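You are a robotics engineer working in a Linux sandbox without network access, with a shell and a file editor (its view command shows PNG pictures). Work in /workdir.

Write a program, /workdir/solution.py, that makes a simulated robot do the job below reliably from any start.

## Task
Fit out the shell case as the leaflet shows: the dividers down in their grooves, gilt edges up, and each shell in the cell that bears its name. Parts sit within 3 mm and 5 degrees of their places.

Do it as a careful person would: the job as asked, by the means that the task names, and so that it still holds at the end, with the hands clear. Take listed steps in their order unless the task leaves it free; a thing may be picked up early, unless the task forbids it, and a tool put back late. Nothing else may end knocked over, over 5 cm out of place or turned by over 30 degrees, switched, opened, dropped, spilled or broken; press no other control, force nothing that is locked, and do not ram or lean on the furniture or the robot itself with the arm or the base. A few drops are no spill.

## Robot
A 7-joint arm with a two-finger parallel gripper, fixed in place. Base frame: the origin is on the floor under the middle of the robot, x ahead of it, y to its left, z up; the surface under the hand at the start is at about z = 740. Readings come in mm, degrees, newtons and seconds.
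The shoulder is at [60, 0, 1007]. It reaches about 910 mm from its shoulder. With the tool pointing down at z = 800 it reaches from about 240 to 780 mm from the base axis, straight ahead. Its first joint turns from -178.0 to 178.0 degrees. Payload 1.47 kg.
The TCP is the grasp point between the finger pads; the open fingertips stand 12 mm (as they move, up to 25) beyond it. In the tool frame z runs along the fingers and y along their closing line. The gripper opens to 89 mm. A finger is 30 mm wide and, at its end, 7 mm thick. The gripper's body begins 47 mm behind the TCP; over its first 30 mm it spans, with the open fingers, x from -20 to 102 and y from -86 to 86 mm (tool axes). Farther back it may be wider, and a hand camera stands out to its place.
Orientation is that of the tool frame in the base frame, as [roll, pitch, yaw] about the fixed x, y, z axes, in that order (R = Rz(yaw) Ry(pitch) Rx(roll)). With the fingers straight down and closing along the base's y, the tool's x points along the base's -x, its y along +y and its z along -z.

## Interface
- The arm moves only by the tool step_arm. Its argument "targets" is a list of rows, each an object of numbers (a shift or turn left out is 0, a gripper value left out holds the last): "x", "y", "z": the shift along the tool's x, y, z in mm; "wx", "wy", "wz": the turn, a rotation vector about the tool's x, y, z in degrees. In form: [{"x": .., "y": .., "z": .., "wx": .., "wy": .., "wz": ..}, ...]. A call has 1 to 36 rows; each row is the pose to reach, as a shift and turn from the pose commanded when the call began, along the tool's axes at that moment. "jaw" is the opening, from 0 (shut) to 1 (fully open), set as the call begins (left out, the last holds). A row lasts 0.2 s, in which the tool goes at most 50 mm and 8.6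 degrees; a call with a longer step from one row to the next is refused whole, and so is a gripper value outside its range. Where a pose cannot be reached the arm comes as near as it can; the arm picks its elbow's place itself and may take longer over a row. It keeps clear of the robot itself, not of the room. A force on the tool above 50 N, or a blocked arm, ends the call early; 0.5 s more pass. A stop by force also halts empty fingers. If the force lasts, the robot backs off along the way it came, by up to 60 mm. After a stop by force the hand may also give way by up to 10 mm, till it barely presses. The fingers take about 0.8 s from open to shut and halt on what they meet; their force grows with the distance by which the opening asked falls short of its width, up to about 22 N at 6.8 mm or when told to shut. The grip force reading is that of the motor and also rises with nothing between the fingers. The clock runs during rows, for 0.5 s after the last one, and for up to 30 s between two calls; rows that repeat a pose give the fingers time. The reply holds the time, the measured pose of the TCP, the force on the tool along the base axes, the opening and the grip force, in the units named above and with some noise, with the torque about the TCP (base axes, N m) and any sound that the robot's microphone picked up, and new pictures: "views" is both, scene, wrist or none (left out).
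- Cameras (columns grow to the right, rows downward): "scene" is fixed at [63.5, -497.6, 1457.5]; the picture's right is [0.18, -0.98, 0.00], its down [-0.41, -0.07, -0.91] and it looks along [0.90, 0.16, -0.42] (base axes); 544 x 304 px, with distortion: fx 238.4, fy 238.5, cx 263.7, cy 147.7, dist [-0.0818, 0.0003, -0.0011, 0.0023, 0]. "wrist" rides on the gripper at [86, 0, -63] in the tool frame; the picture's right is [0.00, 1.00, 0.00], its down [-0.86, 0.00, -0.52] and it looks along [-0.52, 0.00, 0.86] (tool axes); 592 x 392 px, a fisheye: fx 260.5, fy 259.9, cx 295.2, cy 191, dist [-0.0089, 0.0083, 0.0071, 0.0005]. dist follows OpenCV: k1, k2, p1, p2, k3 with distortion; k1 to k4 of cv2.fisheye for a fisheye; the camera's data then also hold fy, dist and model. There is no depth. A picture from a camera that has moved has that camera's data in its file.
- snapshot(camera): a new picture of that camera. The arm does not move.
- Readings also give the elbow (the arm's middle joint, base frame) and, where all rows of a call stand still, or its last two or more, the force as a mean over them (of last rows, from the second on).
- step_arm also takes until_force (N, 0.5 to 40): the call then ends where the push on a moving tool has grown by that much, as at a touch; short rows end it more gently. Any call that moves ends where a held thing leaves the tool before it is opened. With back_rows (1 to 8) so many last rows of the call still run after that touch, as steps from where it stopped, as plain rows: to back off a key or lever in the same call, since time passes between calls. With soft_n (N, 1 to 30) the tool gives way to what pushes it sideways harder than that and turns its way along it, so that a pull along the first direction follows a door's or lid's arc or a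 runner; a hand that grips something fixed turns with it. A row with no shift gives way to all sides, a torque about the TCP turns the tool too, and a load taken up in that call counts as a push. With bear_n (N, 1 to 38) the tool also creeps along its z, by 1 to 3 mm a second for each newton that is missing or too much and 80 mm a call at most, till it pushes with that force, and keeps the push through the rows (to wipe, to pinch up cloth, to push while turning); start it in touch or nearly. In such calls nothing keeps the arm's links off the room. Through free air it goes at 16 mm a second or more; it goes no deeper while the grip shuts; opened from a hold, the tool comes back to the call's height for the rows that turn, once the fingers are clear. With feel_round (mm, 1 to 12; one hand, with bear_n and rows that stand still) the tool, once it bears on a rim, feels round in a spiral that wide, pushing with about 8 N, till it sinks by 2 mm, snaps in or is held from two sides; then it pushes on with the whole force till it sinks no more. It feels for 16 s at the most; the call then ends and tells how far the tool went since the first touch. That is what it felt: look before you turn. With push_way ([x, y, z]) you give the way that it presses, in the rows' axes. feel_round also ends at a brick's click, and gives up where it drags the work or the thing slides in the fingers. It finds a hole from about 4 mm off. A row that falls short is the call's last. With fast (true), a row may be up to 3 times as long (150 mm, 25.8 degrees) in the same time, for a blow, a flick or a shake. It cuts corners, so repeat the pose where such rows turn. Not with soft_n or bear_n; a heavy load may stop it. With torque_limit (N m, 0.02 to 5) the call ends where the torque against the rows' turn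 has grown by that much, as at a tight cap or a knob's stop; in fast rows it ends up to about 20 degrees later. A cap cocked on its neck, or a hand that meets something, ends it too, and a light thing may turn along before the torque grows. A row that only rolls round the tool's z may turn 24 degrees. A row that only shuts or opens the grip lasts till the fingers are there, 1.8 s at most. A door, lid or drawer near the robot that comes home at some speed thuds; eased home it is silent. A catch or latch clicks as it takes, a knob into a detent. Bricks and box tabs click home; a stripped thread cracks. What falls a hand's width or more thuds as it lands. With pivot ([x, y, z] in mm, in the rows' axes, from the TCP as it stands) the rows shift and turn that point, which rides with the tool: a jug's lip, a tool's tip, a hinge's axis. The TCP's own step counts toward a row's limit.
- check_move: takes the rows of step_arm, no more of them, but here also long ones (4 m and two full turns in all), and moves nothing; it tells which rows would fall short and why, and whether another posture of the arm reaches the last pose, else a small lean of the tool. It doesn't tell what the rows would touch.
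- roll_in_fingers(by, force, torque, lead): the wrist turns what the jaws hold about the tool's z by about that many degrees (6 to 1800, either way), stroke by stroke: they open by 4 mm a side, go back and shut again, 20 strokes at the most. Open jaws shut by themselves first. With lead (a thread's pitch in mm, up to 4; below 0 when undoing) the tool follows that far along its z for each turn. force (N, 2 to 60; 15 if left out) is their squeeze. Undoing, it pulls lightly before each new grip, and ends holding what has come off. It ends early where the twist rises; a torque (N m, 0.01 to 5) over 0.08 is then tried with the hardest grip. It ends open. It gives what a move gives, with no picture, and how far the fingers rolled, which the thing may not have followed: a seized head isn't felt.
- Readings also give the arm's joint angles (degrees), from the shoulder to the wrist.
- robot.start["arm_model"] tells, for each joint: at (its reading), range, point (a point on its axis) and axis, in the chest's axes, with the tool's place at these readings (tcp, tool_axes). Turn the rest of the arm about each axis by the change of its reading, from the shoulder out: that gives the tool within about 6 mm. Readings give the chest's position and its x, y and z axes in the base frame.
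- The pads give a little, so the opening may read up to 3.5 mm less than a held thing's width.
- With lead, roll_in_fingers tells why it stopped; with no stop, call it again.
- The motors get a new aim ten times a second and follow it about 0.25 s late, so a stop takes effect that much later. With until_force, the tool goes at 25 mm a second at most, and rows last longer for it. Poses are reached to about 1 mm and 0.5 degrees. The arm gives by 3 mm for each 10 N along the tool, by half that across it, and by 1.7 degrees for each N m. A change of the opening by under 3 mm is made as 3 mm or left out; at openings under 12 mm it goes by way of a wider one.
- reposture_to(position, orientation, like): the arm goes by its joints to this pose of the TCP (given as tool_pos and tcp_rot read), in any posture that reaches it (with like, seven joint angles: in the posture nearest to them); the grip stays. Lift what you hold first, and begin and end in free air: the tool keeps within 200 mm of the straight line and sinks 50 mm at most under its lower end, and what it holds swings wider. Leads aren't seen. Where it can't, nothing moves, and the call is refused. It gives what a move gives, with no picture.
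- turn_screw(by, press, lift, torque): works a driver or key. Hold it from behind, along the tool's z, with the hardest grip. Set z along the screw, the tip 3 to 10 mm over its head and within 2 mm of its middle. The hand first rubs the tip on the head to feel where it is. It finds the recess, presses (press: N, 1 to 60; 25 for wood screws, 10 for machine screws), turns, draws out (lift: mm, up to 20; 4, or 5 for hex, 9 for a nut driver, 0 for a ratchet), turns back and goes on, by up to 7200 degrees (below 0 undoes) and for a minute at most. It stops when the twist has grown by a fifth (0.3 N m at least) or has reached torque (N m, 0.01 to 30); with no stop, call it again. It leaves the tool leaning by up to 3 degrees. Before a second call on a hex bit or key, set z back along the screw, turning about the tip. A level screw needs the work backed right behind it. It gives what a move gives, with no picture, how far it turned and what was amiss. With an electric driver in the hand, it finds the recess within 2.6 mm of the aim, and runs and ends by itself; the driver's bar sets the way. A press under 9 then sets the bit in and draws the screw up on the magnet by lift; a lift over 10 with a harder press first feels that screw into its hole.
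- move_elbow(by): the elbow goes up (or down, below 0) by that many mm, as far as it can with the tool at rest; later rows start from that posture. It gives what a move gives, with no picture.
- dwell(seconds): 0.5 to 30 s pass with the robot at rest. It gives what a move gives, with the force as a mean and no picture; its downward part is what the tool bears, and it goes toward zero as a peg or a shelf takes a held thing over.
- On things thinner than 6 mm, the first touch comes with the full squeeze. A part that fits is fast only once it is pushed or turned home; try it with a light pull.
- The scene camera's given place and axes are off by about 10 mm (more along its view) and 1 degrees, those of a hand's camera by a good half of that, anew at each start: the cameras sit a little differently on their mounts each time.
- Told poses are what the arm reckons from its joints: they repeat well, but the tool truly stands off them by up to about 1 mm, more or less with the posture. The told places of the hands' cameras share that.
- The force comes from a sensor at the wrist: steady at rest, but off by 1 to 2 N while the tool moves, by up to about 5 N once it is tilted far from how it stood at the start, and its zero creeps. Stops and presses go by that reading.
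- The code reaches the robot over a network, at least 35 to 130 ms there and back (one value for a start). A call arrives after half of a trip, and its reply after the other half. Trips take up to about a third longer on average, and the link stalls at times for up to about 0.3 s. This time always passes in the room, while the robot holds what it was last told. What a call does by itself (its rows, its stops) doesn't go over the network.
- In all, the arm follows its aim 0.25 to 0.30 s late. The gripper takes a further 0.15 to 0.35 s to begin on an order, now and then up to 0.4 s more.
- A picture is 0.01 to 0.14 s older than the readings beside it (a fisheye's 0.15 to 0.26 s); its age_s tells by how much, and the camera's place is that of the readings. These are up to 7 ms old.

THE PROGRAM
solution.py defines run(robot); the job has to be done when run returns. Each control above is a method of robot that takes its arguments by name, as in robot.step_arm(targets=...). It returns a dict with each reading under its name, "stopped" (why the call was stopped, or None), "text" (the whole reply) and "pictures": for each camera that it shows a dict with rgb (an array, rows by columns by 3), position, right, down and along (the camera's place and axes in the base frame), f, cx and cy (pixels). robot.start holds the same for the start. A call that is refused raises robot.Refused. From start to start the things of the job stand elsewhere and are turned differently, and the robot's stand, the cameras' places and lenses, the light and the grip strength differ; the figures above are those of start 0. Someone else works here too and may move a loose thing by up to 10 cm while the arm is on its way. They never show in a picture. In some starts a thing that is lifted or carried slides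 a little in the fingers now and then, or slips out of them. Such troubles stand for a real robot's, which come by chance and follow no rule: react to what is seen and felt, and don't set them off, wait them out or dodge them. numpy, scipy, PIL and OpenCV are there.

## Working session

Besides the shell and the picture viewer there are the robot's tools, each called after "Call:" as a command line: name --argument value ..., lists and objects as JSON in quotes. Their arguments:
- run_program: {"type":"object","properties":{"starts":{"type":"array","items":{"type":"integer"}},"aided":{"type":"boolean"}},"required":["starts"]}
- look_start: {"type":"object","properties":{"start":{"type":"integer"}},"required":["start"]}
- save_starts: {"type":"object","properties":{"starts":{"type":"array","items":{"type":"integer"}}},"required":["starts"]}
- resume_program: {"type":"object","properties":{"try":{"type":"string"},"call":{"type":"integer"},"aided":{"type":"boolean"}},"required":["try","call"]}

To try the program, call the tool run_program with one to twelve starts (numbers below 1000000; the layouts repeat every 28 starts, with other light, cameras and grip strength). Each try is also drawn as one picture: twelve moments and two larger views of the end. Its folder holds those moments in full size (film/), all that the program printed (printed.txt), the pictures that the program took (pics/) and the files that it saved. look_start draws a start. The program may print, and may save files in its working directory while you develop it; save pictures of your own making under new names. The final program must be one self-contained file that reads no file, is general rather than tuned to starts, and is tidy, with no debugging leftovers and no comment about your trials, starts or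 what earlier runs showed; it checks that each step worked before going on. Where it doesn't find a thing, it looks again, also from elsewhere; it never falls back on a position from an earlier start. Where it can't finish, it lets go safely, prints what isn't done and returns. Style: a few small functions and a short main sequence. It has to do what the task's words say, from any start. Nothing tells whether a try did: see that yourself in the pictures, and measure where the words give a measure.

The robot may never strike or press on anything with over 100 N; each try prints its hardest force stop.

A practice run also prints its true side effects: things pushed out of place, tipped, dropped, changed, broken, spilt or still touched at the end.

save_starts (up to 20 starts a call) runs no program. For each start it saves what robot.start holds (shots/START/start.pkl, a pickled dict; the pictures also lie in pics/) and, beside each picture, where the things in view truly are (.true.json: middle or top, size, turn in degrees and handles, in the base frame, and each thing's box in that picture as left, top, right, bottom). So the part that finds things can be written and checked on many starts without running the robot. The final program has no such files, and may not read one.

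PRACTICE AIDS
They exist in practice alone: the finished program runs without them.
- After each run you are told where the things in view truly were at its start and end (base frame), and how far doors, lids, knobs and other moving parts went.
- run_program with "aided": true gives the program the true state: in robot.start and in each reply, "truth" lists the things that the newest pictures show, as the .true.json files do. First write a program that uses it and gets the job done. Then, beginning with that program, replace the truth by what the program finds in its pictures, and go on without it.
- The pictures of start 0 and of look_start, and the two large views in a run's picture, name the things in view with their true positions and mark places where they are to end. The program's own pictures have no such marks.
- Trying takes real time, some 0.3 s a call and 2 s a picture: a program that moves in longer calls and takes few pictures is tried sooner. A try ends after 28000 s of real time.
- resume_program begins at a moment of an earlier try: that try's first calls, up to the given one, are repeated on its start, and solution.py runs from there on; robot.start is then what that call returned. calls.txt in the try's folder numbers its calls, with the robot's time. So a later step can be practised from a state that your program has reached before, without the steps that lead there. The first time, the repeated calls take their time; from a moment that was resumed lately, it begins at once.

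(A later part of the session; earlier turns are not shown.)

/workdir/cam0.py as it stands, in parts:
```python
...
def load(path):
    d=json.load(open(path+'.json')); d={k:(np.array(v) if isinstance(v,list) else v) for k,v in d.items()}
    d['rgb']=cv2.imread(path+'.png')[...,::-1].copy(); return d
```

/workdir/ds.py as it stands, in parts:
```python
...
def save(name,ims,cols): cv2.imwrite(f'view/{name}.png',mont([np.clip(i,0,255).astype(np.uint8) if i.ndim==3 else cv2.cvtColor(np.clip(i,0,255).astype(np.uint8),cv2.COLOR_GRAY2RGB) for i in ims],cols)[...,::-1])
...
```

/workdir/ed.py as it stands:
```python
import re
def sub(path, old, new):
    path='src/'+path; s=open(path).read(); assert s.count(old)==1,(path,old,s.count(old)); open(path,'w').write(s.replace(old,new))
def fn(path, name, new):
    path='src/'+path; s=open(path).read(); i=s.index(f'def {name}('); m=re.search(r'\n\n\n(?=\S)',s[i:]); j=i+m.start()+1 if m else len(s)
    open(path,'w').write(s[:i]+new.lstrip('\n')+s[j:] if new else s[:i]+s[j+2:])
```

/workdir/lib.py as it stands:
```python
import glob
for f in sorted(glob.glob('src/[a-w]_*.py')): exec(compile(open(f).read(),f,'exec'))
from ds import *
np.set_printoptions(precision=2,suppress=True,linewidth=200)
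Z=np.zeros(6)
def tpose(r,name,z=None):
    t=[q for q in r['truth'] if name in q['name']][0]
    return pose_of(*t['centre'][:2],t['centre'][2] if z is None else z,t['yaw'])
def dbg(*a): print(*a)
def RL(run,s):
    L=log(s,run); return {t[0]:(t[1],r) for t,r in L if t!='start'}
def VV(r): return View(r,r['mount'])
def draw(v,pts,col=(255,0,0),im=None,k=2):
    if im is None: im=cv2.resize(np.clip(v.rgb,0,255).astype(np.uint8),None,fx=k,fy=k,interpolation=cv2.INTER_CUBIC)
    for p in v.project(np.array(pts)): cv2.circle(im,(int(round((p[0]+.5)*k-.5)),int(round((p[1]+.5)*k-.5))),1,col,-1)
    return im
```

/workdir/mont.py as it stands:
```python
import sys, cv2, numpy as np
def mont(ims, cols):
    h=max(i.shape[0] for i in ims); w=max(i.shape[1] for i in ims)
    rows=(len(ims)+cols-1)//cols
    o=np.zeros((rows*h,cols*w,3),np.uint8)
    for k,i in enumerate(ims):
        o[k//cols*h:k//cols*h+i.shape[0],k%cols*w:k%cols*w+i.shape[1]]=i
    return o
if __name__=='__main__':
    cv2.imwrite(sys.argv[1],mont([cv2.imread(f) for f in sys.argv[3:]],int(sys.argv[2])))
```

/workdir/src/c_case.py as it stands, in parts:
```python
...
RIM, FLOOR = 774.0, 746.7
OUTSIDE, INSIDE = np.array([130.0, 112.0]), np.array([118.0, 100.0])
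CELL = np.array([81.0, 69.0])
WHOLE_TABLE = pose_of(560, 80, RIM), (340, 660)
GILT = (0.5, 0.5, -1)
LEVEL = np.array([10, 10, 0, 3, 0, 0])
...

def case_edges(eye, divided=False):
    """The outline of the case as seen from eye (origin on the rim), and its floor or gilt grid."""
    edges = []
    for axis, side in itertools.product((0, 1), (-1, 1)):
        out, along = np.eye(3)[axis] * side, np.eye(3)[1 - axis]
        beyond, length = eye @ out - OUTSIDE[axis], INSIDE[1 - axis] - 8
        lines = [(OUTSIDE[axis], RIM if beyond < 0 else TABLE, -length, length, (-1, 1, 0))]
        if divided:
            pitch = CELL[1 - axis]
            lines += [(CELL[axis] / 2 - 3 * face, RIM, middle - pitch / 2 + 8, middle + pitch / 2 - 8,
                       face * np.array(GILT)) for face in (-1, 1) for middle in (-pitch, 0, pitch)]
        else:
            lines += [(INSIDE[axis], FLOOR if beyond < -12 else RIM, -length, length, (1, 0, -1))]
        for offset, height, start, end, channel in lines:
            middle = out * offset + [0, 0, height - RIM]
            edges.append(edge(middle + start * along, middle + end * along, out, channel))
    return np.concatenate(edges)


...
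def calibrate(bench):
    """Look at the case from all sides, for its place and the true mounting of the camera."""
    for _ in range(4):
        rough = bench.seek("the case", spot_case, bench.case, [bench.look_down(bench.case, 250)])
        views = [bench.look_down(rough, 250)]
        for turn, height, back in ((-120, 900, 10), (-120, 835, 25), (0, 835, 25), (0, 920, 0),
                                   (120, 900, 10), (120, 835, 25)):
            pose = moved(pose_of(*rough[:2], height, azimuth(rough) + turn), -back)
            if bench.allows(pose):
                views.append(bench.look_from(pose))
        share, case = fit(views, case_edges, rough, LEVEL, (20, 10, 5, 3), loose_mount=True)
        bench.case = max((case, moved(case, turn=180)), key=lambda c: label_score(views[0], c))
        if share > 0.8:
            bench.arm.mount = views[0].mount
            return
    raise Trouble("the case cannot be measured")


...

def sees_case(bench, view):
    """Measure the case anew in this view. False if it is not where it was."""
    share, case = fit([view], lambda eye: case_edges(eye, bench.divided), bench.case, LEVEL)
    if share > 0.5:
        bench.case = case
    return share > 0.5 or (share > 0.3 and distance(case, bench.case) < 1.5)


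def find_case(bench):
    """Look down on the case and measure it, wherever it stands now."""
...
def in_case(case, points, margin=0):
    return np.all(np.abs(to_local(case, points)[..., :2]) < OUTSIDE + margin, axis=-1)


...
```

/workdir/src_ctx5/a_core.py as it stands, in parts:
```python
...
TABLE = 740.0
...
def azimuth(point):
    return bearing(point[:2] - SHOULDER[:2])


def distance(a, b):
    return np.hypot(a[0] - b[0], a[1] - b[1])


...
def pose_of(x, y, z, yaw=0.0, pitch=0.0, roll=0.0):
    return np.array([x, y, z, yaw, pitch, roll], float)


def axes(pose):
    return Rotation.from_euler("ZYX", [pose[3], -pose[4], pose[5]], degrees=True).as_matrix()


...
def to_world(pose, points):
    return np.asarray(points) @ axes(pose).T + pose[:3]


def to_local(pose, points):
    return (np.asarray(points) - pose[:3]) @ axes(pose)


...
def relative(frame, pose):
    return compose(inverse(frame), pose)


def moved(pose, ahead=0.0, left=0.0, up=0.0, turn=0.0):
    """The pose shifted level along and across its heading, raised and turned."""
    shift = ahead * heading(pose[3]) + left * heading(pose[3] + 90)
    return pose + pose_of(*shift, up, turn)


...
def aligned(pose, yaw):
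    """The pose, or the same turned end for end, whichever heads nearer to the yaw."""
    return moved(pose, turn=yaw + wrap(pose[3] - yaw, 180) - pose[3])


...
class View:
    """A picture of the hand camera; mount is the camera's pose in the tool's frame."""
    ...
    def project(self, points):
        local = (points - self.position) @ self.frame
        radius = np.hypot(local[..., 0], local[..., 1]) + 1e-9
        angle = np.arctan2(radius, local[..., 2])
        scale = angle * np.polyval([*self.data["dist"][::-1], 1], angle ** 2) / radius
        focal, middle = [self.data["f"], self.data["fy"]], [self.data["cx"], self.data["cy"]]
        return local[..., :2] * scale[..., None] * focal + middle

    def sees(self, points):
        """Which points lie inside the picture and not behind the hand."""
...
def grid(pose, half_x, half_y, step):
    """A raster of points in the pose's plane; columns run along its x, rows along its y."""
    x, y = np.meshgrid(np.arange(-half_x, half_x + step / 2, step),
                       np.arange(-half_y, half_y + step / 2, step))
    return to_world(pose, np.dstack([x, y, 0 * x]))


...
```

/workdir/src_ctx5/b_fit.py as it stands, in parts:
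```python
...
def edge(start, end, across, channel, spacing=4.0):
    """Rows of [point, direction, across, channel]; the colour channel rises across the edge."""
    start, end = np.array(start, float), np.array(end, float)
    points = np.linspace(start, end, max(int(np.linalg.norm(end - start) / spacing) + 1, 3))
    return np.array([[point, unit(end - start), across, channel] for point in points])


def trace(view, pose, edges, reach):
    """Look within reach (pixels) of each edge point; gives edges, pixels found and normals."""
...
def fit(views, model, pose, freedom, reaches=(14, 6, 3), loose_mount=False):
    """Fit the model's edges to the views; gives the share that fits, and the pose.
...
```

View /workdir/start0/pics/000_scene.png

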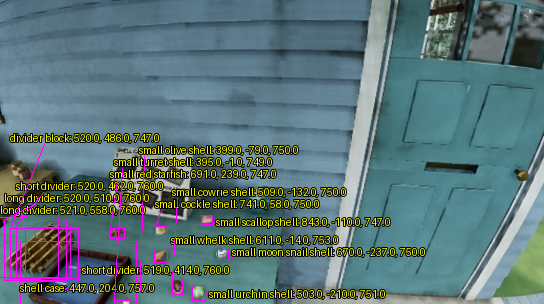

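```bash
cd /workdir && cat ds.py; cat > t.py <<'E'
from lib import *
import sys,pickle
# errors of sees_case-like fits in all views with truth, by stack
rows=[]
for s in (114,116,119,120,121,122,123,124,126,128,129):
    R=RL('027',s); ST=pickle.load(open(f'runs/027_start{s}/states.pkl','rb'))
    for k,(st,r) in R.items():
        if not any(x in st for x in('lay_in_cell','aim_divider','locate_shell','find_case')): continue
        if 'survey' in st or 'seek' in st: continue
        try: T=tpose(r,'shell case',RIM)
        except IndexError: continue
        if k not in ST or ST[k]['case'] is None: continue
        c0=np.array(ST[k]['case']); T=aligned(T,c0[3])
        v=VV(r)
        if st[-3:-1]==['look_down','look_from'] and 'find_case' not in st and not in_case(T,v.position,60): continue
        share,c=fit([v],lambda e:case_edges(e,ST[k]['divided']),c0,LEVEL)
        e=relative(T,c); e0=relative(T,c0)
        tag='find' if 'find_case' in st else 'lay' if 'lay_in_cell' in st else 'aim' if 'aim_divider' in st else 'loc'
        rows.append((s,k,tag,share,*e[[0,1,3]],*e0[[0,1,3]]))
pickle.dump(rows,open('caserows.pkl','wb'))
for tag in ('find','lay','aim','loc'):
    A=np.array([r[3:] for r in rows if r[2]==tag])
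    print(tag,len(A),'share pct',np.percentile(A[:,0],[5,25,50,75]),'err pct',np.percentile(np.hypot(A[:,1],A[:,2]),[50,75,90,97,100]),'yaw',np.percentile(abs(A[:,3]),[50,90,100]))
for r in rows:
    if np.hypot(r[4],r[5])>1.8 or r[3]<0.5: print(r[:3],np.round(r[3:],1))
E
python t.py
```

```text
import pickle,glob,numpy as np,cv2
from mont import mont
STARTS=[1,2,3,4,5,7,9,13,15,17,25,27]
def log(s,run='007'): return pickle.load(open(f'runs/{run}_start{s}/log.pkl','rb'))
def pics(L,tag): return [r for t,r in L if t!='start' and tag in t[1]]
def save(name,ims,cols): cv2.imwrite(f'view/{name}.png',mont([np.clip(i,0,255).astype(np.uint8) if i.ndim==3 else cv2.cvtColor(np.clip(i,0,255).astype(np.uint8),cv2.COLOR_GRAY2RGB) for i in ims],cols)[...,::-1])
def alltruth(L):
    T={}
    for t,r in L:
        for q in r.get('truth',[]): T.setdefault(q['name'],q)
    return T
find 123 share pct [0.77 0.87 0.92 0.95] err pct [0.69 1.3  1.76 2.01 2.3 ] yaw [0.26 0.86 1.07]
lay 120 share pct [0.42 0.56 0.75 0.85] err pct [1.03 1.53 2.43 7.66 8.89] yaw [0.3  0.85 1.52]
aim 50 share pct [0.57 0.79 0.84 0.9 ] err pct [0.94 1.23 1.97 2.28 2.93] yaw [0.33 0.84 0.99]
loc 315 share pct [0.71 0.83 0.92 0.98] err pct [ 0.89  1.29  2.24  3.35 12.58] yaw [0.18 0.64 3.97]
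(114, 142, 'aim') [ 0.5 -2.4 -1.7  0.8 -0.1 -1.6  0.9]
(114, 327, 'lay') [ 0.5 -1.   0.2  0.5  0.5 -1.2  0.8]
(114, 332, 'lay') [ 0.5 -0.9  0.2  0.5  0.  -1.3  0.8]
(114, 367, 'lay') [ 0.3  2.3  1.5  1.5 -0.1 -0.5  0.8]
(114, 370, 'find') [ 0.6 -0.7 -2.2  0.8 -0.1 -0.5  0.8]
(114, 372, 'lay') [ 0.3  0.6  0.2  1.  -0.7 -2.2  0.8]
(114, 375, 'find') [ 0.6 -0.4 -2.1  0.9 -0.7 -2.2  0.8]
(114, 377, 'lay') [ 0.4  1.2  0.1  0.8 -0.4 -2.1  0.9]
(114, 380, 'find') [ 0.6 -0.6 -2.2  0.8 -0.4 -2.1  0.9]
(114, 436, 'loc') [ 0.9  0.  -2.1  1.1 -0.2 -1.5  0.9]
(114, 496, 'lay') [ 0.9 -0.2 -2.3  1.   1.  -0.7  1. ]
(114, 507, 'loc') [ 1.   0.3 -3.3  1.1 -0.2 -2.3  1. ]
(114, 534, 'loc') [ 0.8  0.7 -2.   0.9 -0.4 -1.5  0.9]
(114, 549, 'loc') [ 0.9  0.6 -2.   0.9  0.7 -2.   0.9]
(114, 564, 'lay') [ 0.7  1.4 -2.8  1.   0.6 -2.   0.9]
(114, 575, 'loc') [ 0.9  0.8 -2.7  0.9  1.4 -2.8  1. ]
(114, 716, 'loc') [ 1.   2.8 -3.2  0.8  0.8 -2.7  0.9]
(114, 726, 'lay') [ 0.9  1.2 -3.   1.1  2.8 -3.2  0.8]
(114, 737, 'loc') [ 1.   0.4 -2.9  1.   0.2 -2.9  1.1]
(114, 789, 'lay') [ 0.5 -2.3 -0.7  0.6 -1.3 -1.   1. ]
(114, 838, 'lay') [ 0.5 -2.   0.4  1.1 -1.1 -0.8  1. ]
(114, 841, 'find') [ 0.9 -0.6 -1.9  1.1 -1.1 -0.8  1. ]
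(114, 843, 'lay') [ 0.4 -2.4  0.2  1.  -0.6 -1.9  1.1]
(114, 846, 'find') [ 0.9 -0.9 -1.7  1.  -0.6 -1.9  1.1]
(114, 848, 'lay') [ 0.4 -2.2 -0.4  1.1 -0.9 -1.7  1. ]
(114, 872, 'loc') [ 1.  -1.4 -2.1  1.1 -0.5 -0.8  1. ]
(114, 882, 'loc') [ 0.9 -1.2 -3.2  1.1  0.2 -0.7  1.1]
(114, 889, 'loc') [ 1.  -0.5 -1.8  0.9 -1.2 -3.2  1.1]
(114, 896, 'loc') [ 1.  -0.3 -3.   1.  -0.5 -1.8  0.9]
(114, 1039, 'loc') [ 1.   0.3 -2.8  0.9 -0.3 -3.   1. ]
(116, 228, 'find') [ 0.6 -0.6  1.8  0.6 -0.2  0.5  0.8]
(116, 363, 'lay') [ 0.6  1.  -8.8  0.6  0.   0.4  0.6]
(116, 542, 'loc') [ 0.8  4.6  0.9  0.2 -0.3  0.8  0.2]
(116, 630, 'loc') [ 0.  -3.1 -0.7  0.1 -0.6  0.8  0.2]
(116, 791, 'lay') [ 0.3  0.5  0.2  0.1 -0.4  1.1  0.1]
(116, 957, 'loc') [ 1.  -1.   3.3 -0.  -0.5 -0.1 -0. ]
(116, 969, 'lay') [ 0.5  1.1  0.5 -0.  -1.   3.3 -0. ]
(116, 974, 'lay') [ 0.5  0.9 -8.6  0.1  0.4  0.1  0. ]
(116, 1010, 'loc') [ 1.  -1.   2.9 -0.   0.6  0.5  0. ]
(116, 1022, 'lay') [ 0.5  1.1  0.1  0.  -1.   2.9 -0. ]
(116, 1027, 'lay') [ 0.5  1.3 -8.5  0.1  0.2  0.3  0. ]
(116, 1041, 'loc') [ 0.8  5.2  1.   0.1  1.3 -8.5  0.1]
(116, 1389, 'loc') [ 1.  -1.5  3.   0.1  0.6  0.6  0.1]
(116, 1406, 'loc') [ 1.  -1.5  2.7 -0.  -1.5  3.   0.1]
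(119, 326, 'lay') [ 0.5 -0.2  1.   0.5 -0.5  0.5  0.5]
(119, 459, 'loc') [  0.3   0.6 -12.6   0.7  -0.5   0.1   0.6]
(119, 469, 'loc') [ 0.3  4.  -7.6  4.  -0.5 -0.   0.4]
(119, 479, 'lay') [ 0.6 -6.9 -0.2  0.6 -0.5 -0.   0.4]
(119, 605, 'lay') [ 0.5 -0.3  0.3  0.6 -0.8 -0.2  0.5]
(120, 272, 'loc') [ 0.6  2.1 -0.   0.8 -0.5 -0.3  0.9]
(120, 352, 'lay') [0.5 1.3 2.2 0.5 0.1 1.  0.3]
(120, 357, 'lay') [ 0.5  1.6  2.3  0.6 -0.2  0.4  0.3]
(120, 362, 'lay') [ 0.6  1.5  2.   0.5 -0.1  0.1  0.3]
(120, 453, 'loc') [ 0.8 -1.2 -1.5  0.2 -0.8 -1.   0.4]
(120, 512, 'lay') [ 0.7  0.2 -1.8  0.3  0.6 -0.7  0.2]
(120, 608, 'loc') [ 0.7 -1.  -1.7  0.2 -0.1 -0.6  0.2]
(122, 36, 'find') [1.  1.5 1.3 0.  1.4 1.1 0.1]
(122, 59, 'aim') [0.9 1.7 1.5 0.2 1.5 1.3 0. ]
(122, 105, 'aim') [0.9 1.4 1.8 0.2 1.  1.  0.2]
(122, 143, 'find') [0.9 1.4 1.3 0.1 1.2 1.1 0. ]
(122, 203, 'aim') [0.9 1.4 1.4 0.2 1.3 1.2 0.1]
(122, 256, 'lay') [0.6 1.5 1.7 0.2 0.9 1.4 0.2]
(122, 266, 'loc') [1.  1.4 1.3 0.2 1.5 1.7 0.2]
(122, 338, 'loc') [0.9 1.9 1.8 0.1 0.6 1.1 0.2]
(122, 394, 'lay') [0.9 1.5 1.2 0.1 1.3 0.1 0.1]
(122, 607, 'lay') [0.5 2.1 0.5 0.3 1.  0.1 0.2]
(122, 708, 'loc') [0.8 2.1 1.4 0.2 0.1 0.8 0.1]
(122, 730, 'loc') [0.8 1.9 1.4 0.2 2.1 1.4 0.2]
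(122, 752, 'loc') [0.8 2.3 1.6 0.2 1.9 1.4 0.2]
(122, 776, 'loc') [0.8 2.  1.2 0.1 2.3 1.6 0.2]
(122, 798, 'loc') [0.8 2.3 1.5 0.1 2.  1.2 0.1]
(122, 820, 'loc') [0.8 2.3 1.3 0.1 2.3 1.5 0.1]
(123, 392, 'lay') [ 0.4 -1.2  0.2  0.3 -1.1 -0.6  0.3]
(123, 598, 'loc') [ 0.2  1.8 -6.3  3.5 -0.9  0.1 -0. ]
(123, 604, 'loc') [ 0.2  1.2 -5.9  3.5 -0.7 -0.1 -0. ]
(123, 614, 'lay') [ 0.3 -1.1  1.   0.2 -0.7 -0.1 -0. ]
(124, 202, 'aim') [ 0.5  0.3  0.2  0.4 -0.4  0.6  0.3]
(124, 575, 'lay') [ 0.4  0.4 -8.7  0.5 -0.6 -0.1  0.4]
(128, 563, 'lay') [ 0.5  0.  -0.4  0.1  0.2 -0.7  0. ]
(129, 275, 'aim') [ 0.8 -1.4 -1.5 -0.6 -0.  -0.4 -0.6]
(129, 318, 'aim') [ 0.8 -0.9 -2.  -0.6 -0.6 -1.4 -0.6]
(129, 328, 'find') [ 0.9 -0.5 -1.7 -0.7 -0.9 -2.  -0.6]
(129, 388, 'lay') [ 0.5 -1.6 -2.1 -0.5 -0.5 -1.7 -0.7]
(129, 398, 'loc') [ 0.9 -0.6 -2.3 -0.7 -1.6 -2.1 -0.5]
(129, 415, 'lay') [ 0.9  0.3 -1.9 -0.3 -0.6 -2.3 -0.7]
(129, 426, 'loc') [ 0.9  0.6 -2.  -0.6  0.3 -1.9 -0.3]
(129, 453, 'loc') [ 0.9 -0.2 -2.2 -0.7  0.4 -1.6 -0.6]
(129, 466, 'loc') [ 0.9  0.2 -2.3 -0.4 -0.1 -1.2 -0.7]
(129, 495, 'loc') [ 0.8 -0.9 -1.9 -0.4 -0.7 -1.1 -0.3]
(129, 550, 'loc') [ 0.9 -0.4 -1.9 -0.4 -1.1 -1.3 -0.5]
(129, 564, 'loc') [ 0.9 -0.5 -1.8 -0.4 -0.4 -1.9 -0.4]
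(129, 581, 'lay') [ 0.5 -1.  -0.3 -0.3 -0.5 -1.8 -0.4]
(129, 586, 'lay') [ 0.4 -1.  -0.4 -0.2 -0.7 -1.6 -0.4]
(129, 675, 'loc') [ 0.8 -1.6 -2.4 -0.4 -0.6 -1.1 -0.5]
(129, 682, 'loc') [ 0.9 -0.4 -2.5 -0.5 -1.6 -2.4 -0.4]
(129, 689, 'loc') [ 0.9 -1.1 -2.4 -0.4 -0.4 -2.5 -0.5]
(129, 694, 'loc') [ 0.9 -1.5 -1.7 -0.5 -1.1 -2.4 -0.4]
(129, 701, 'loc') [ 1.  -0.4 -1.8 -0.4 -1.5 -1.7 -0.5]
(129, 708, 'loc') [ 0.9 -1.1 -1.9 -0.4 -0.4 -1.8 -0.4]
(129, 715, 'loc') [ 1.  -1.4 -1.3 -0.5 -1.1 -1.9 -0.4]
(129, 733, 'find') [ 0.9 -1.2 -1.6 -0.4 -1.2 -1.3 -0.4]
```

```bash
cd /workdir && cat > t.py <<'E'
from lib import *
import pickle
ims=[]
for s,k in ((114,367),(116,363),(119,479),(124,575)):
    R=RL('027',s); ST=pickle.load(open(f'runs/027_start{s}/states.pkl','rb'))
    r=R[k][1]; v=VV(r); c0=np.array(ST[k]['case'])
    share,c=fit([v],lambda e:case_edges(e,True),c0,LEVEL,(4,3))
    E=case_edges(to_local(c,v.position),True)
    f,px,n=trace(v,c,E,3)
    P=to_world(c,E[:,0]); 
    im=draw(v,P[v.sees(P)],(255,0,0),k=1)
    d=np.abs(np.sum((v.project(to_world(c,f[:,0]))-px)*n,1))
    im=draw(v,to_world(c,f[d<1,0]),(0,255,0),im,k=1)
    ims.append(im); print(s,k,share,relative(c0,c))
save('a',ims,2)
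E
python t.py
```

```text
114 367 0.23943661971830985 [ 2.3   0.99  0.    0.16 -0.    0.  ]
116 363 0.3333333333333333 [ 0.88  0.46  0.    0.24 -0.    0.  ]
119 479 0.875 [ 0.01  0.22  0.   -0.01 -0.    0.  ]
124 575 0.5793103448275863 [ 0.38  0.62  0.   -0.26 -0.    0.  ]
```

View /workdir/view/a.png

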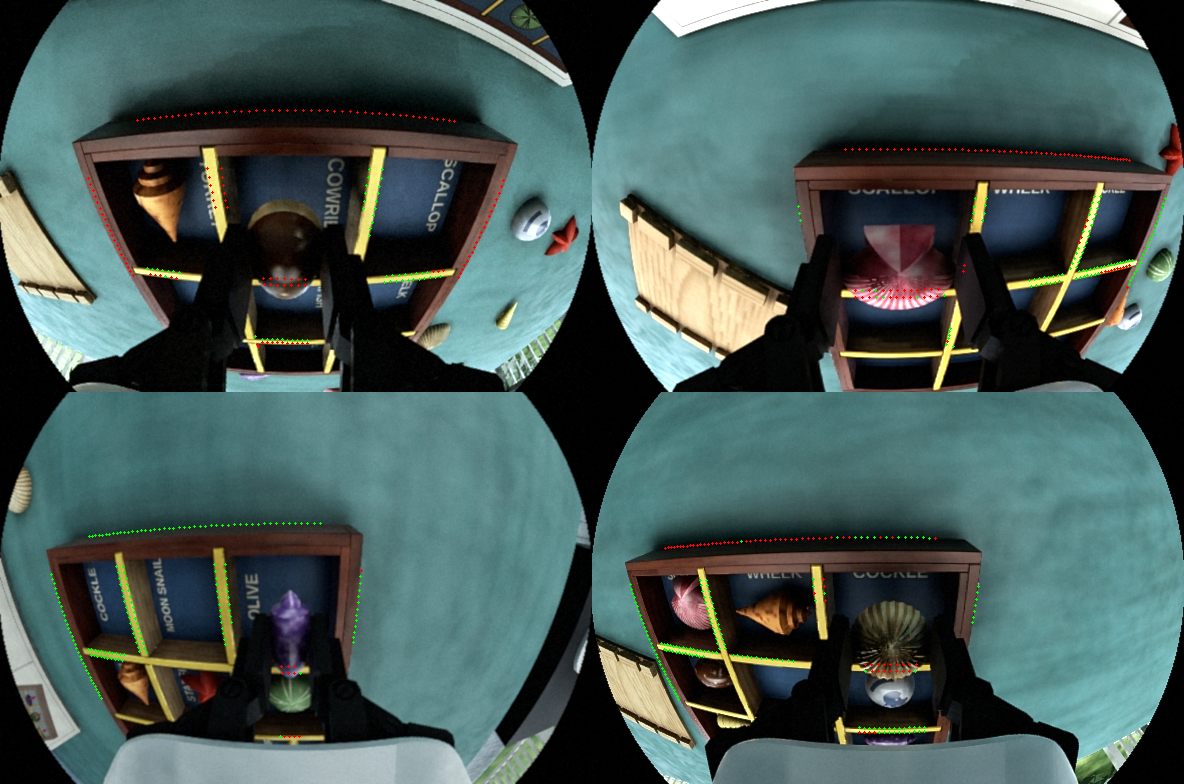

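```bash
cd /workdir && cat > t.py <<'E'
from lib import *
import pickle
M={}
for s in (114,116,119,120,121,122,123,124,126,128,129):
    R=RL('027',s); ST=pickle.load(open(f'runs/027_start{s}/states.pkl','rb'))
    cal=[k for k,(st,r) in R.items() if 'calibrate' in st]
    oth=[k for k,(st,r) in R.items() if ('aim_divider' in st or 'find_case' in st) and not ST[k]['divided'] and k<110]
    told=R[cal[0]][1]['mount']; got=R[oth[0]][1]['mount']
    T=tpose(R[cal[0]][1],'shell case',RIM); T=aligned(T,ST[oth[0]]['case'][3])
    vs=[View(R[k][1],got) for k in cal+oth if distance(tpose(R[k][1],'shell case'),T)<0.3]
    sh,_=fit(vs,case_edges,T,np.zeros(6),(8,5,3),True)
    M[s]=vs[0].mount
    print(s,len(cal),len(vs),round(sh,2),'told',relative(M[s]*[0,0,0,0,0,0],told)[:3]-M[s][:3],'got',got[:3]-M[s][:3],'rot told',Rotation.from_matrix(axes(told)@axes(M[s]).T).as_rotvec(degrees=True),'got',Rotation.from_matrix(axes(got)@axes(M[s]).T).as_rotvec(degrees=True), 'case',relative(T,np.array(ST[cal[-1]+1]['case']))[[0,1,3]])
pickle.dump(M,open('truemounts.pkl','wb'))
E
python t.py
```

```text
114 8 14 0.68 told [9.97 6.31 5.35] got [ 0.05  1.65 -0.03] rot told [-0.31  0.06  0.45] got [0.15 0.04 0.8 ] case [ 0.12 -0.92  0.89]
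116 8 11 0.93 told [ 0.93 -5.41  3.37] got [-0.3   0.99  0.02] rot told [-0.   -0.33  0.89] got [-0.02 -0.02  0.69] case [0.41 0.12 0.67]
119 8 14 0.91 told [ -6.78   3.83 -16.01] got [-0.48  0.69  0.25] rot told [ 0.13 -0.29  0.08] got [-0.01 -0.15  0.24] case [-0.55  0.43  0.22]
120 8 12 0.96 told [-0.59 -7.44 -6.12] got [-0.23  0.5   0.11] rot told [ 0.99 -0.15  0.34] got [ 0.15 -0.05  0.78] case [-0.1   0.08  0.84]
121 8 13 0.95 told [-3.54 -2.54 -2.66] got [-0.03 -0.06 -0.05] rot told [ 0.16  0.44 -0.62] got [-0.03 -0.02 -0.1 ] case [-0.12  0.19 -0.14]
122 8 13 0.71 told [-6.1   1.53 -9.49] got [-0.16 -0.6  -0.02] rot told [ 0.57 -0.83 -0.41] got [-0.16 -0.11  0.2 ] case [1.43 1.12 0.12]
123 8 12 0.76 told [  0.62  -0.23 -10.44] got [ 0.28  0.54 -0.08] rot told [0.64 0.47 0.16] got [0.13 0.13 0.14] case [-0.91 -0.55  0.19]
124 8 13 0.96 told [ -6.76  -3.97 -14.7 ] got [0.12 0.28 0.08] rot told [ 0.4  -0.31  0.12] got [ 0.04 -0.04  0.34] case [-0.08  0.44  0.26]
126 8 13 0.95 told [ 3.46  3.86 -2.82] got [ 0.24 -0.15 -0.02] rot told [-0.08  0.11  0.01] got [ 0.01  0.06 -0.2 ] case [-0.3  -0.15 -0.21]
128 8 13 0.88 told [2.02 3.89 3.5 ] got [ 0.12 -0.08 -0.03] rot told [-0.02  0.47 -0.22] got [0.06 0.04 0.03] case [-0.32  0.13  0.03]
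129 8 10 0.79 told [ 1.55 -3.77  0.96] got [ 1.27 -1.31 -0.51] rot told [ 0.67  0.93 -0.43] got [ 0.12  0.33 -0.77] case [-0.76 -0.57 -0.64]
```

```bash
cd /workdir && cat > t.py <<'E'
from lib import *
import sys,pickle
def case_edges2(eye, divided=False, foot=False, inner=True, outer=True):
    edges = []
    for axis, side in itertools.product((0, 1), (-1, 1)):
        out, along = np.eye(3)[axis] * side, np.eye(3)[1 - axis]
        beyond, length = eye @ out - OUTSIDE[axis], INSIDE[1 - axis] - 8
        lines = [(OUTSIDE[axis], RIM, -length, length, (-1, 1, 0))] if beyond<0 else [(OUTSIDE[axis], RIM, -length, length, (-1, 0, 0))]*outer+[(OUTSIDE[axis], TABLE, -length, length, (-1, 1, 0))]*foot
        pitch = CELL[1 - axis]
        spans=[(middle - pitch / 2 + 8, middle + pitch / 2 - 8) for middle in (-pitch, 0, pitch)]
        if divided:
            lines += [(CELL[axis] / 2 - 3 * face, RIM, *span, face * np.array(GILT)) for face in (-1, 1) for span in spans]
        if inner: lines += [(INSIDE[axis], RIM, *span, (1, 0, -.5)) for span in spans]
        for offset, height, start, end, channel in lines:
            middle = out * offset + [0, 0, height - RIM]
            edges.append(edge(middle + start * along, middle + end * along, out, channel))
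    return np.concatenate(edges)
TM=pickle.load(open('truemounts.pkl','rb'))
D=[]
for s in (114,116,119,120,121,122,123,124,126,128,129):
    R=RL('027',s); ST=pickle.load(open(f'runs/027_start{s}/states.pkl','rb'))
    for k,(st,r) in R.items():
        if not any(x in st for x in('lay_in_cell','aim_divider','locate_shell','find_case')): continue
        if 'survey' in st or 'seek' in st: continue
        try: T=tpose(r,'shell case',RIM)
        except IndexError: continue
        if k not in ST or ST[k]['case'] is None: continue
        c0=np.array(ST[k]['case']); T=aligned(T,c0[3])
        tag='find' if 'find_case' in st else 'lay' if 'lay_in_cell' in st else 'aim' if 'aim_divider' in st else 'loc'
        v=View(r,TM[s])
        if tag=='loc' and (not in_case(T,v.position,0) or k%2): continue
        if distance(T,c0)>4: c0=T
        D.append((s,k,tag,v,c0,T,ST[k]['divided']))
V={'old':(lambda e,d:case_edges(e,d),(14,6,3)),'old4':(lambda e,d:case_edges(e,d),(5,3)),'new':(lambda e,d:case_edges2(e,d),(14,6,3)),'new4':(lambda e,d:case_edges2(e,d),(5,3)),'foot4':(lambda e,d:case_edges2(e,d,True),(5,3)),'noinner4':(lambda e,d:case_edges2(e,d,False,False),(5,3))}
for name,(m,re) in V.items():
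    rows=[]
    for s,k,tag,v,c0,T,dv in D:
        share,c=fit([v],lambda e:m(e,dv),c0,LEVEL,re); e=relative(T,c)
        rows.append((s,k,tag,share,*e[[0,1,3]]))
    for tag in ('find','lay','aim','loc'):
        A=np.array([r[3:] for r in rows if r[2]==tag])
        print(name,tag,len(A),'share',np.percentile(A[:,0],[0,5,25,50]),'err',np.percentile(np.hypot(A[:,1],A[:,2]),[50,75,90,97,100]),'yaw',np.percentile(abs(A[:,3]),[50,90,100]))
E
python t.py
```

```text
old find 123 share [0.56 0.78 0.87 0.92] err [0.33 0.48 0.9  1.43 2.19] yaw [0.05 0.21 0.69]
old lay 120 share [0.21 0.37 0.55 0.72] err [0.83 1.26 2.21 4.24 9.29] yaw [0.16 0.6  2.32]
old aim 50 share [0.49 0.58 0.77 0.85] err [0.47 0.82 1.65 2.17 2.54] yaw [0.06 0.14 0.23]
old loc 144 share [0.67 0.75 0.88 0.94] err [0.63 0.93 1.47 2.46 3.25] yaw [0.22 0.64 0.82]
old4 find 123 share [0.56 0.78 0.87 0.92] err [0.33 0.48 0.9  1.43 2.19] yaw [0.05 0.21 0.69]
old4 lay 120 share [0.28 0.37 0.57 0.73] err [0.81 1.22 1.97 2.73 3.51] yaw [0.16 0.6  1.01]
old4 aim 50 share [0.48 0.61 0.79 0.85] err [0.47 0.83 1.65 2.18 2.54] yaw [0.06 0.14 0.23]
old4 loc 144 share [0.68 0.75 0.88 0.94] err [0.63 0.93 1.47 2.46 3.25] yaw [0.22 0.64 0.82]
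new find 123 share [0.44 0.85 0.96 0.99] err [0.32 0.48 0.87 1.5  2.06] yaw [0.05 0.22 0.69]
new lay 120 share [0.17 0.6  0.71 0.77] err [0.7  1.12 2.13 2.75 2.99] yaw [0.13 0.57 0.74]
new aim 50 share [0.52 0.75 0.91 0.97] err [0.5  0.81 1.65 1.8  2.61] yaw [0.06 0.17 0.26]
new loc 144 share [0.59 0.77 0.89 0.94] err [0.63 0.89 1.42 2.4  2.89] yaw [0.22 0.64 0.8 ]
new4 find 123 share [0.45 0.85 0.96 0.99] err [0.32 0.48 0.88 1.5  2.06] yaw [0.05 0.23 0.69]
new4 lay 120 share [0.17 0.6  0.71 0.77] err [0.71 1.1  2.13 2.75 3.  ] yaw [0.13 0.57 0.74]
new4 aim 50 share [0.52 0.75 0.91 0.97] err [0.49 0.81 1.65 1.8  2.6 ] yaw [0.06 0.16 0.26]
new4 loc 144 share [0.58 0.77 0.89 0.94] err [0.63 0.89 1.42 2.4  2.89] yaw [0.22 0.64 0.8 ]
foot4 find 123 share [0.45 0.85 0.96 0.99] err [0.32 0.48 0.88 1.5  2.06] yaw [0.05 0.23 0.69]
foot4 lay 120 share [0.17 0.55 0.65 0.77] err [0.71 1.09 2.13 2.75 3.  ] yaw [0.13 0.57 0.74]
foot4 aim 50 share [0.52 0.75 0.91 0.97] err [0.49 0.81 1.65 1.8  2.6 ] yaw [0.06 0.16 0.26]
foot4 loc 144 share [0.58 0.77 0.89 0.94] err [0.63 0.89 1.42 2.4  2.89] yaw [0.22 0.64 0.8 ]
noinner4 find 123 share [0.56 0.82 0.95 1.  ] err [0.33 0.49 0.9  1.5  2.2 ] yaw [0.05 0.21 0.69]
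noinner4 lay 120 share [0.25 0.49 0.67 0.74] err [0.71 1.17 2.01 2.74 3.02] yaw [0.16 0.59 0.73]
noinner4 aim 50 share [0.56 0.81 0.96 0.96] err [0.47 0.83 1.63 1.84 2.61] yaw [0.07 0.19 0.25]
noinner4 loc 144 share [0.68 0.75 0.88 0.94] err [0.63 0.93 1.47 2.46 3.25] yaw [0.22 0.64 0.82]
```

```bash
cd /workdir && python - <<'E'
s=open('t.py').read()
i=s.index("V={")
s=s[:i]+'''
import collections
by=collections.defaultdict(list)
for s,k,tag,v,c0,T,dv in D:
    share,c=fit([v],lambda e:case_edges2(e,dv),c0,LEVEL); e=c-T
    sh2,c2=fit([v],lambda e:case_edges2(e,dv),c,[10,10,10,3,2,2],(5,3)); 
    if np.hypot(*e[:2])>1.9 or share<0.55: print(s,k,tag,round(share,2),e[[0,1,3]],'free',round(sh2,2),c2-T,'tool',v.tool[[0,1,2,3,4]].round(), np.round(v.data.get('age_s',0),2), RL('027',s)[k][1]['joint angles'] if 0 else '')
'''
open('t.py','w').write(s)
E
python t.py
```

```text
114 247 aim 0.52 [ 1.19  1.14 -0.1 ] free 0.97 [ 1.01  0.61  0.85 -0.04  0.11 -0.12] tool [665. 148. 825. 101.  25.] 0.25 
114 367 lay 0.17 [-0.87 -0.33  0.13] free 0.74 [-0.14  0.5   2.    0.14 -0.21 -0.03] tool [704. 162. 814.  11.   0.] 0.24 
114 370 find 0.44 [0.88 0.79 0.04] free 0.8 [ 0.75  0.74  2.04  0.04 -0.04 -0.06] tool [562. 127. 887.  14.  15.] 0.24 
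114 372 lay 0.36 [-0.72  0.16  0.1 ] free 0.72 [-0.35  0.32  1.01  0.16 -0.1   0.01] tool [704. 165. 813.  11.   0.] 0.24 
114 375 find 0.47 [0.52 0.71 0.04] free 0.81 [ 0.43  0.72  1.88  0.07 -0.02 -0.02] tool [562. 129. 886.  14.  15.] 0.26 
114 377 lay 0.25 [-0.61 -0.01  0.11] free 0.73 [-0.06  0.27  1.39  0.16 -0.14 -0.06] tool [705. 165. 813.  11.   0.] 0.24 
114 380 find 0.45 [ 0.69  0.75 -0.05] free 0.82 [ 0.56  0.71  2.03  0.04 -0.07 -0.06] tool [561. 129. 886.  14.  15.] 0.24 
114 425 lay 0.86 [-2.07  0.98  0.12] free 0.87 [-1.83  1.09 -0.06  0.16  0.17  0.09] tool [612. 216. 812. -79.   0.] 0.24 
114 455 lay 0.71 [-1.55  1.26  0.02] free 0.68 [-1.37  1.19  0.17  0.08  0.22  0.05] tool [718.  97. 811. -79.  -0.] 0.24 
114 564 lay 0.9 [-2.63  0.93  0.16] free 0.88 [-2.62  1.01 -0.14  0.08 -0.16  0.03] tool [545. 133. 813. -79.  -0.] 0.25 
114 726 lay 0.92 [0.41 1.96 0.2 ] free 0.92 [ 0.37  1.95 -0.34  0.27 -0.08  0.25] tool [555.  66. 812. 101.  -0.] 0.26 
116 228 find 0.55 [ 0.78  1.25 -0.09] free 0.97 [ 1.21  0.39  1.29 -0.1  -0.11 -0.07] tool [551. 278. 877.  29.  25.] 0.24 
122 283 lay 0.84 [ 2.6  -0.8   0.04] free 0.97 [ 2.41 -0.92  0.17 -0.02 -0.25  0.39] tool [483. 327. 815. -90.  -0.] 0.17 
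122 421 lay 0.82 [ 0.42 -2.26  0.03] free 0.81 [ 0.29 -2.25 -0.04 -0.01  0.06 -0.17] tool [483. 248. 812. 180.   0.] 0.19 
122 449 lay 0.76 [ 0.2  -2.78 -0.06] free 0.92 [ 0.2  -2.67 -0.39 -0.05  0.08  0.3 ] tool [552. 249. 812. 180.  -0.] 0.18 
122 663 lay 0.93 [ 0.76 -2.9  -0.03] free 0.93 [ 0.83 -2.87 -0.15 -0.08  0.02  0.39] tool [550. 168. 812. 180.   0.] 0.2 
129 275 aim 0.77 [-2.6   0.17  0.26] free 0.79 [-2.52  0.46 -0.69  0.17  0.15  0.18] tool [568. 105. 824.   2.  15.] 0.24 
129 388 lay 0.71 [-2.02  0.74  0.05] free 0.79 [-1.86  0.69 -0.22  0.24  0.44  0.33] tool [622. 227. 811.   1.   0.] 0.23 
129 398 loc 0.94 [-1.91  0.11  0.02] free 0.98 [-2.05  0.1  -0.3   0.05  0.1   0.5 ] tool [560. 204. 827.  22.  15.] 0.24 
129 512 lay 0.82 [-2.15  0.79  0.37] free 0.89 [-2.18  1.16  0.36  0.41  0.33  0.28] tool [486. 144. 812.   2.  -0.] 0.22 
129 540 lay 0.8 [-2.02  0.68  0.24] free 0.84 [-2.07  0.96 -0.08  0.27  0.17  0.28] tool [554. 144. 811.   1.   0.] 0.22 
129 550 loc 0.77 [-2.4   0.37  0.24] free 0.93 [-2.54  0.79  0.07  0.23  0.28  0.41] tool [490. 129. 827.  17.  15.] 0.23 
129 564 loc 0.78 [-2.28  0.45  0.31] free 0.92 [-2.45  0.84  0.02  0.29  0.26  0.45] tool [492. 130. 824.  17.  15.] 0.24 
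129 581 lay 0.72 [-2.58  0.31  0.23] free 0.83 [-2.84  0.49 -0.98  0.26  0.08  0.3 ] tool [625.  67. 813.   2.  -0.] 0.23 
129 586 lay 0.64 [-2.88  0.45  0.16] free 0.82 [-3.12  0.52 -0.95  0.27  0.17  0.29] tool [625.  66. 813.   1.  -0.] 0.23 
129 616 lay 0.46 [-1.82  1.47  0.02] free 0.66 [-1.37  1.65 -1.69  0.04  0.33 -0.52] tool [488.  68. 817. -89.  20.] 0.22 
129 645 lay 0.73 [-2.38  0.77  0.28] free 0.84 [-2.55  0.83 -0.39  0.26  0.04  0.32] tool [557.  64. 813.   2.   0.] 0.23 
129 656 loc 0.75 [-2.6   0.74  0.18] free 0.97 [-2.75  1.05 -0.15  0.2   0.52  0.47] tool [491.  56. 827.   7.  15.] 0.24 
129 682 loc 0.84 [-1.93  0.96  0.25] free 1.0 [-2.08  1.18  0.12  0.22  0.54  0.45] tool [425. 193. 827.  28.  15.] 0.24 
129 694 loc 0.59 [-2.23  0.99  0.24] free 0.98 [-2.33  1.18 -0.34  0.23  0.5   0.3 ] tool [559. 131. 826.  15.  15.] 0.23 
129 708 loc 0.67 [-2.43  1.34  0.29] free 0.99 [-2.56  1.6   0.04  0.27  0.55  0.37] tool [490. 129. 827.  17.  15.] 0.25 
129 722 loc 0.8 [-2.56  1.35  0.2 ] free 0.96 [-2.79  1.75  0.4   0.24  0.49  0.85] tool [422.  54. 827.   9.  15.] 0.23 
129 733 find 0.92 [-1.74  1.1   0.26] free 0.99 [-1.92  1.39 -0.55  0.27  0.56  0.23] tool [494. 128. 887.  17.  15.] 0.24 
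```

```bash
cd /workdir && python - <<'E'
from ed import *
fn('c_case.py','case_edges','''
def case_edges(eye, divided=False):
    """The edges of the case's rim as seen from eye (origin on the rim), and of its gilt grid."""
    edges = []
    for axis, side in itertools.product((0, 1), (-1, 1)):
        out, along, pitch = np.eye(3)[axis] * side, np.eye(3)[1 - axis], CELL[1 - axis]
        lines = [(OUTSIDE[axis], (-1, eye @ out < OUTSIDE[axis], 0)), (INSIDE[axis], (1, 0, -0.5))]
        lines += [(CELL[axis] / 2 - 3 * face, face * GILT) for face in (-1, 1)] * divided
        for (offset, channel), cell in itertools.product(lines, (-1, 0, 1)):
            middle, half = out * offset + along * pitch * cell, along * (pitch / 2 - 8)
            edges.append(edge(middle - half, middle + half, out, channel))
    return np.concatenate(edges)
''')
sub('c_case.py',"GILT = (0.5, 0.5, -1)","GILT = np.array([0.5, 0.5, -1])")
fn('c_case.py','sees_case','''
def sees_case(bench, view):
    """Measure the case anew in this view. False if it is not where it was."""
    share, case = fit([view], lambda eye: case_edges(eye, bench.divided), bench.case,
                      [10, 10, 2, 3, 0.5, 0.5])
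    if share > 0.55:
        bench.case = pose_of(*case[:2], RIM, case[3])
    return share > 0.55
''')
sub('c_case.py','''        for turn, height, back in ((-120, 900, 10), (-120, 835, 25), (0, 835, 25), (0, 920, 0),
                                   (120, 900, 10), (120, 835, 25)):
            pose = moved(pose_of(*rough[:2], height, azimuth(rough) + turn), -back)
''','''        for turn, height, ahead, left in ((-120, 900, -10, 0), (-120, 835, -25, 0), (0, 835, -25, 0),
                                          (0, 880, -25, -140), (0, 920, 0, 0), (0, 880, -25, 140),
                                          (120, 900, -10, 0), (120, 835, -25, 0)):
            pose = moved(pose_of(*rough[:2], height, azimuth(rough) + turn), ahead, left)
''')
E
cat > t.py <<'E'
from lib import *
import pickle
class B: pass
rows=[]
for s in (114,116,119,120,121,122,123,124,126,128,129):
    R=RL('027',s); ST=pickle.load(open(f'runs/027_start{s}/states.pkl','rb'))
    for k,(st,r) in R.items():
        if not any(x in st for x in('lay_in_cell','aim_divider','locate_shell','find_case')): continue
        if 'survey' in st or 'seek' in st: continue
        try: T=tpose(r,'shell case',RIM)
        except IndexError: continue
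        c0=np.array(ST[k]['case']); T=aligned(T,c0[3]); v=VV(r)
        tag='find' if 'find_case' in st else 'lay' if 'lay_in_cell' in st else 'aim' if 'aim_divider' in st else 'loc'
        if tag=='loc' and not in_case(T,v.position,60): continue
        if tag=='loc' and not in_case(T,v.position,0): tag='near'
        share,c=fit([v],lambda e:case_edges(e,ST[k]['divided']),c0,[10,10,2,3,.5,.5]); e=relative(T,c)
        rows.append((s,k,tag,share,*e[[0,1,3]],distance(T,c0)))
for tag in ('find','lay','aim','loc','near'):
    A=np.array([r[3:] for r in rows if r[2]==tag and r[-1]<10])
    print(tag,len(A),'share',np.percentile(A[:,0],[0,5,25,50]),'err',np.percentile(np.hypot(A[:,1],A[:,2]),[50,75,90,97,100]),'yaw',np.percentile(abs(A[:,3]),[50,90,100]))
for r in rows:
    if np.hypot(r[4],r[5])>3.2 or r[3]<0.62: print(r[:3],np.round(r[3:],1))
E
python t.py
```

```text
find 123 share [0.8  0.85 0.98 0.99] err [0.73 1.26 1.73 2.09 2.2 ] yaw [0.25 0.86 1.03]
lay 120 share [0.58 0.68 0.75 0.81] err [0.78 1.24 1.74 2.23 3.11] yaw [0.3  0.9  1.12]
aim 50 share [0.78 0.81 0.96 0.99] err [0.72 1.21 1.55 1.75 2.41] yaw [0.27 0.77 0.88]
loc 277 share [0.76 0.83 0.92 0.96] err [0.93 1.23 1.84 2.52 3.38] yaw [0.21 0.59 1.11]
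near 38 share [0.3  0.34 0.72 0.88] err [ 1.43  1.8   5.3   7.71 17.13] yaw [0.12 1.18 3.78]
(114, 507, 'loc') [ 1.   0.3 -3.4  1.   2.3]
(114, 716, 'near') [ 1.   2.7 -3.6  1.   2.8]
(114, 882, 'loc') [ 1.  -1.2 -3.   1.1  0.8]
(116, 363, 'lay') [0.6 0.5 0.3 0.7 0.4]
(116, 957, 'near') [ 0.3 -3.5 -4.3  2.   0.6]
(116, 1010, 'near') [ 0.4 -2.8 -4.4  1.7  0.8]
(116, 1041, 'near') [0.3 4.8 6.3 3.8 8.6]
(116, 1389, 'near') [ 0.3 -3.9 -4.6  2.1  0.9]
(116, 1406, 'near') [ 0.5 16.6 -4.1 -0.9  3.4]
```

```bash
cd /workdir && cat > t2.py <<'E'
from lib import *
R=RL('027',118)
ks=[k for k,(st,r) in R.items() if 'racked_dividers' in st][:6]
print(ks)
ims=[]
for k in ks[:1]+ks[5:6]:
    r=R[k][1]; ims+=[r['pictures']['wrist']['rgb'],VV(r).rgb]
save('a',ims,2)
E
python t2.py
```

```text
[40, 44, 48, 52, 56, 60]
```

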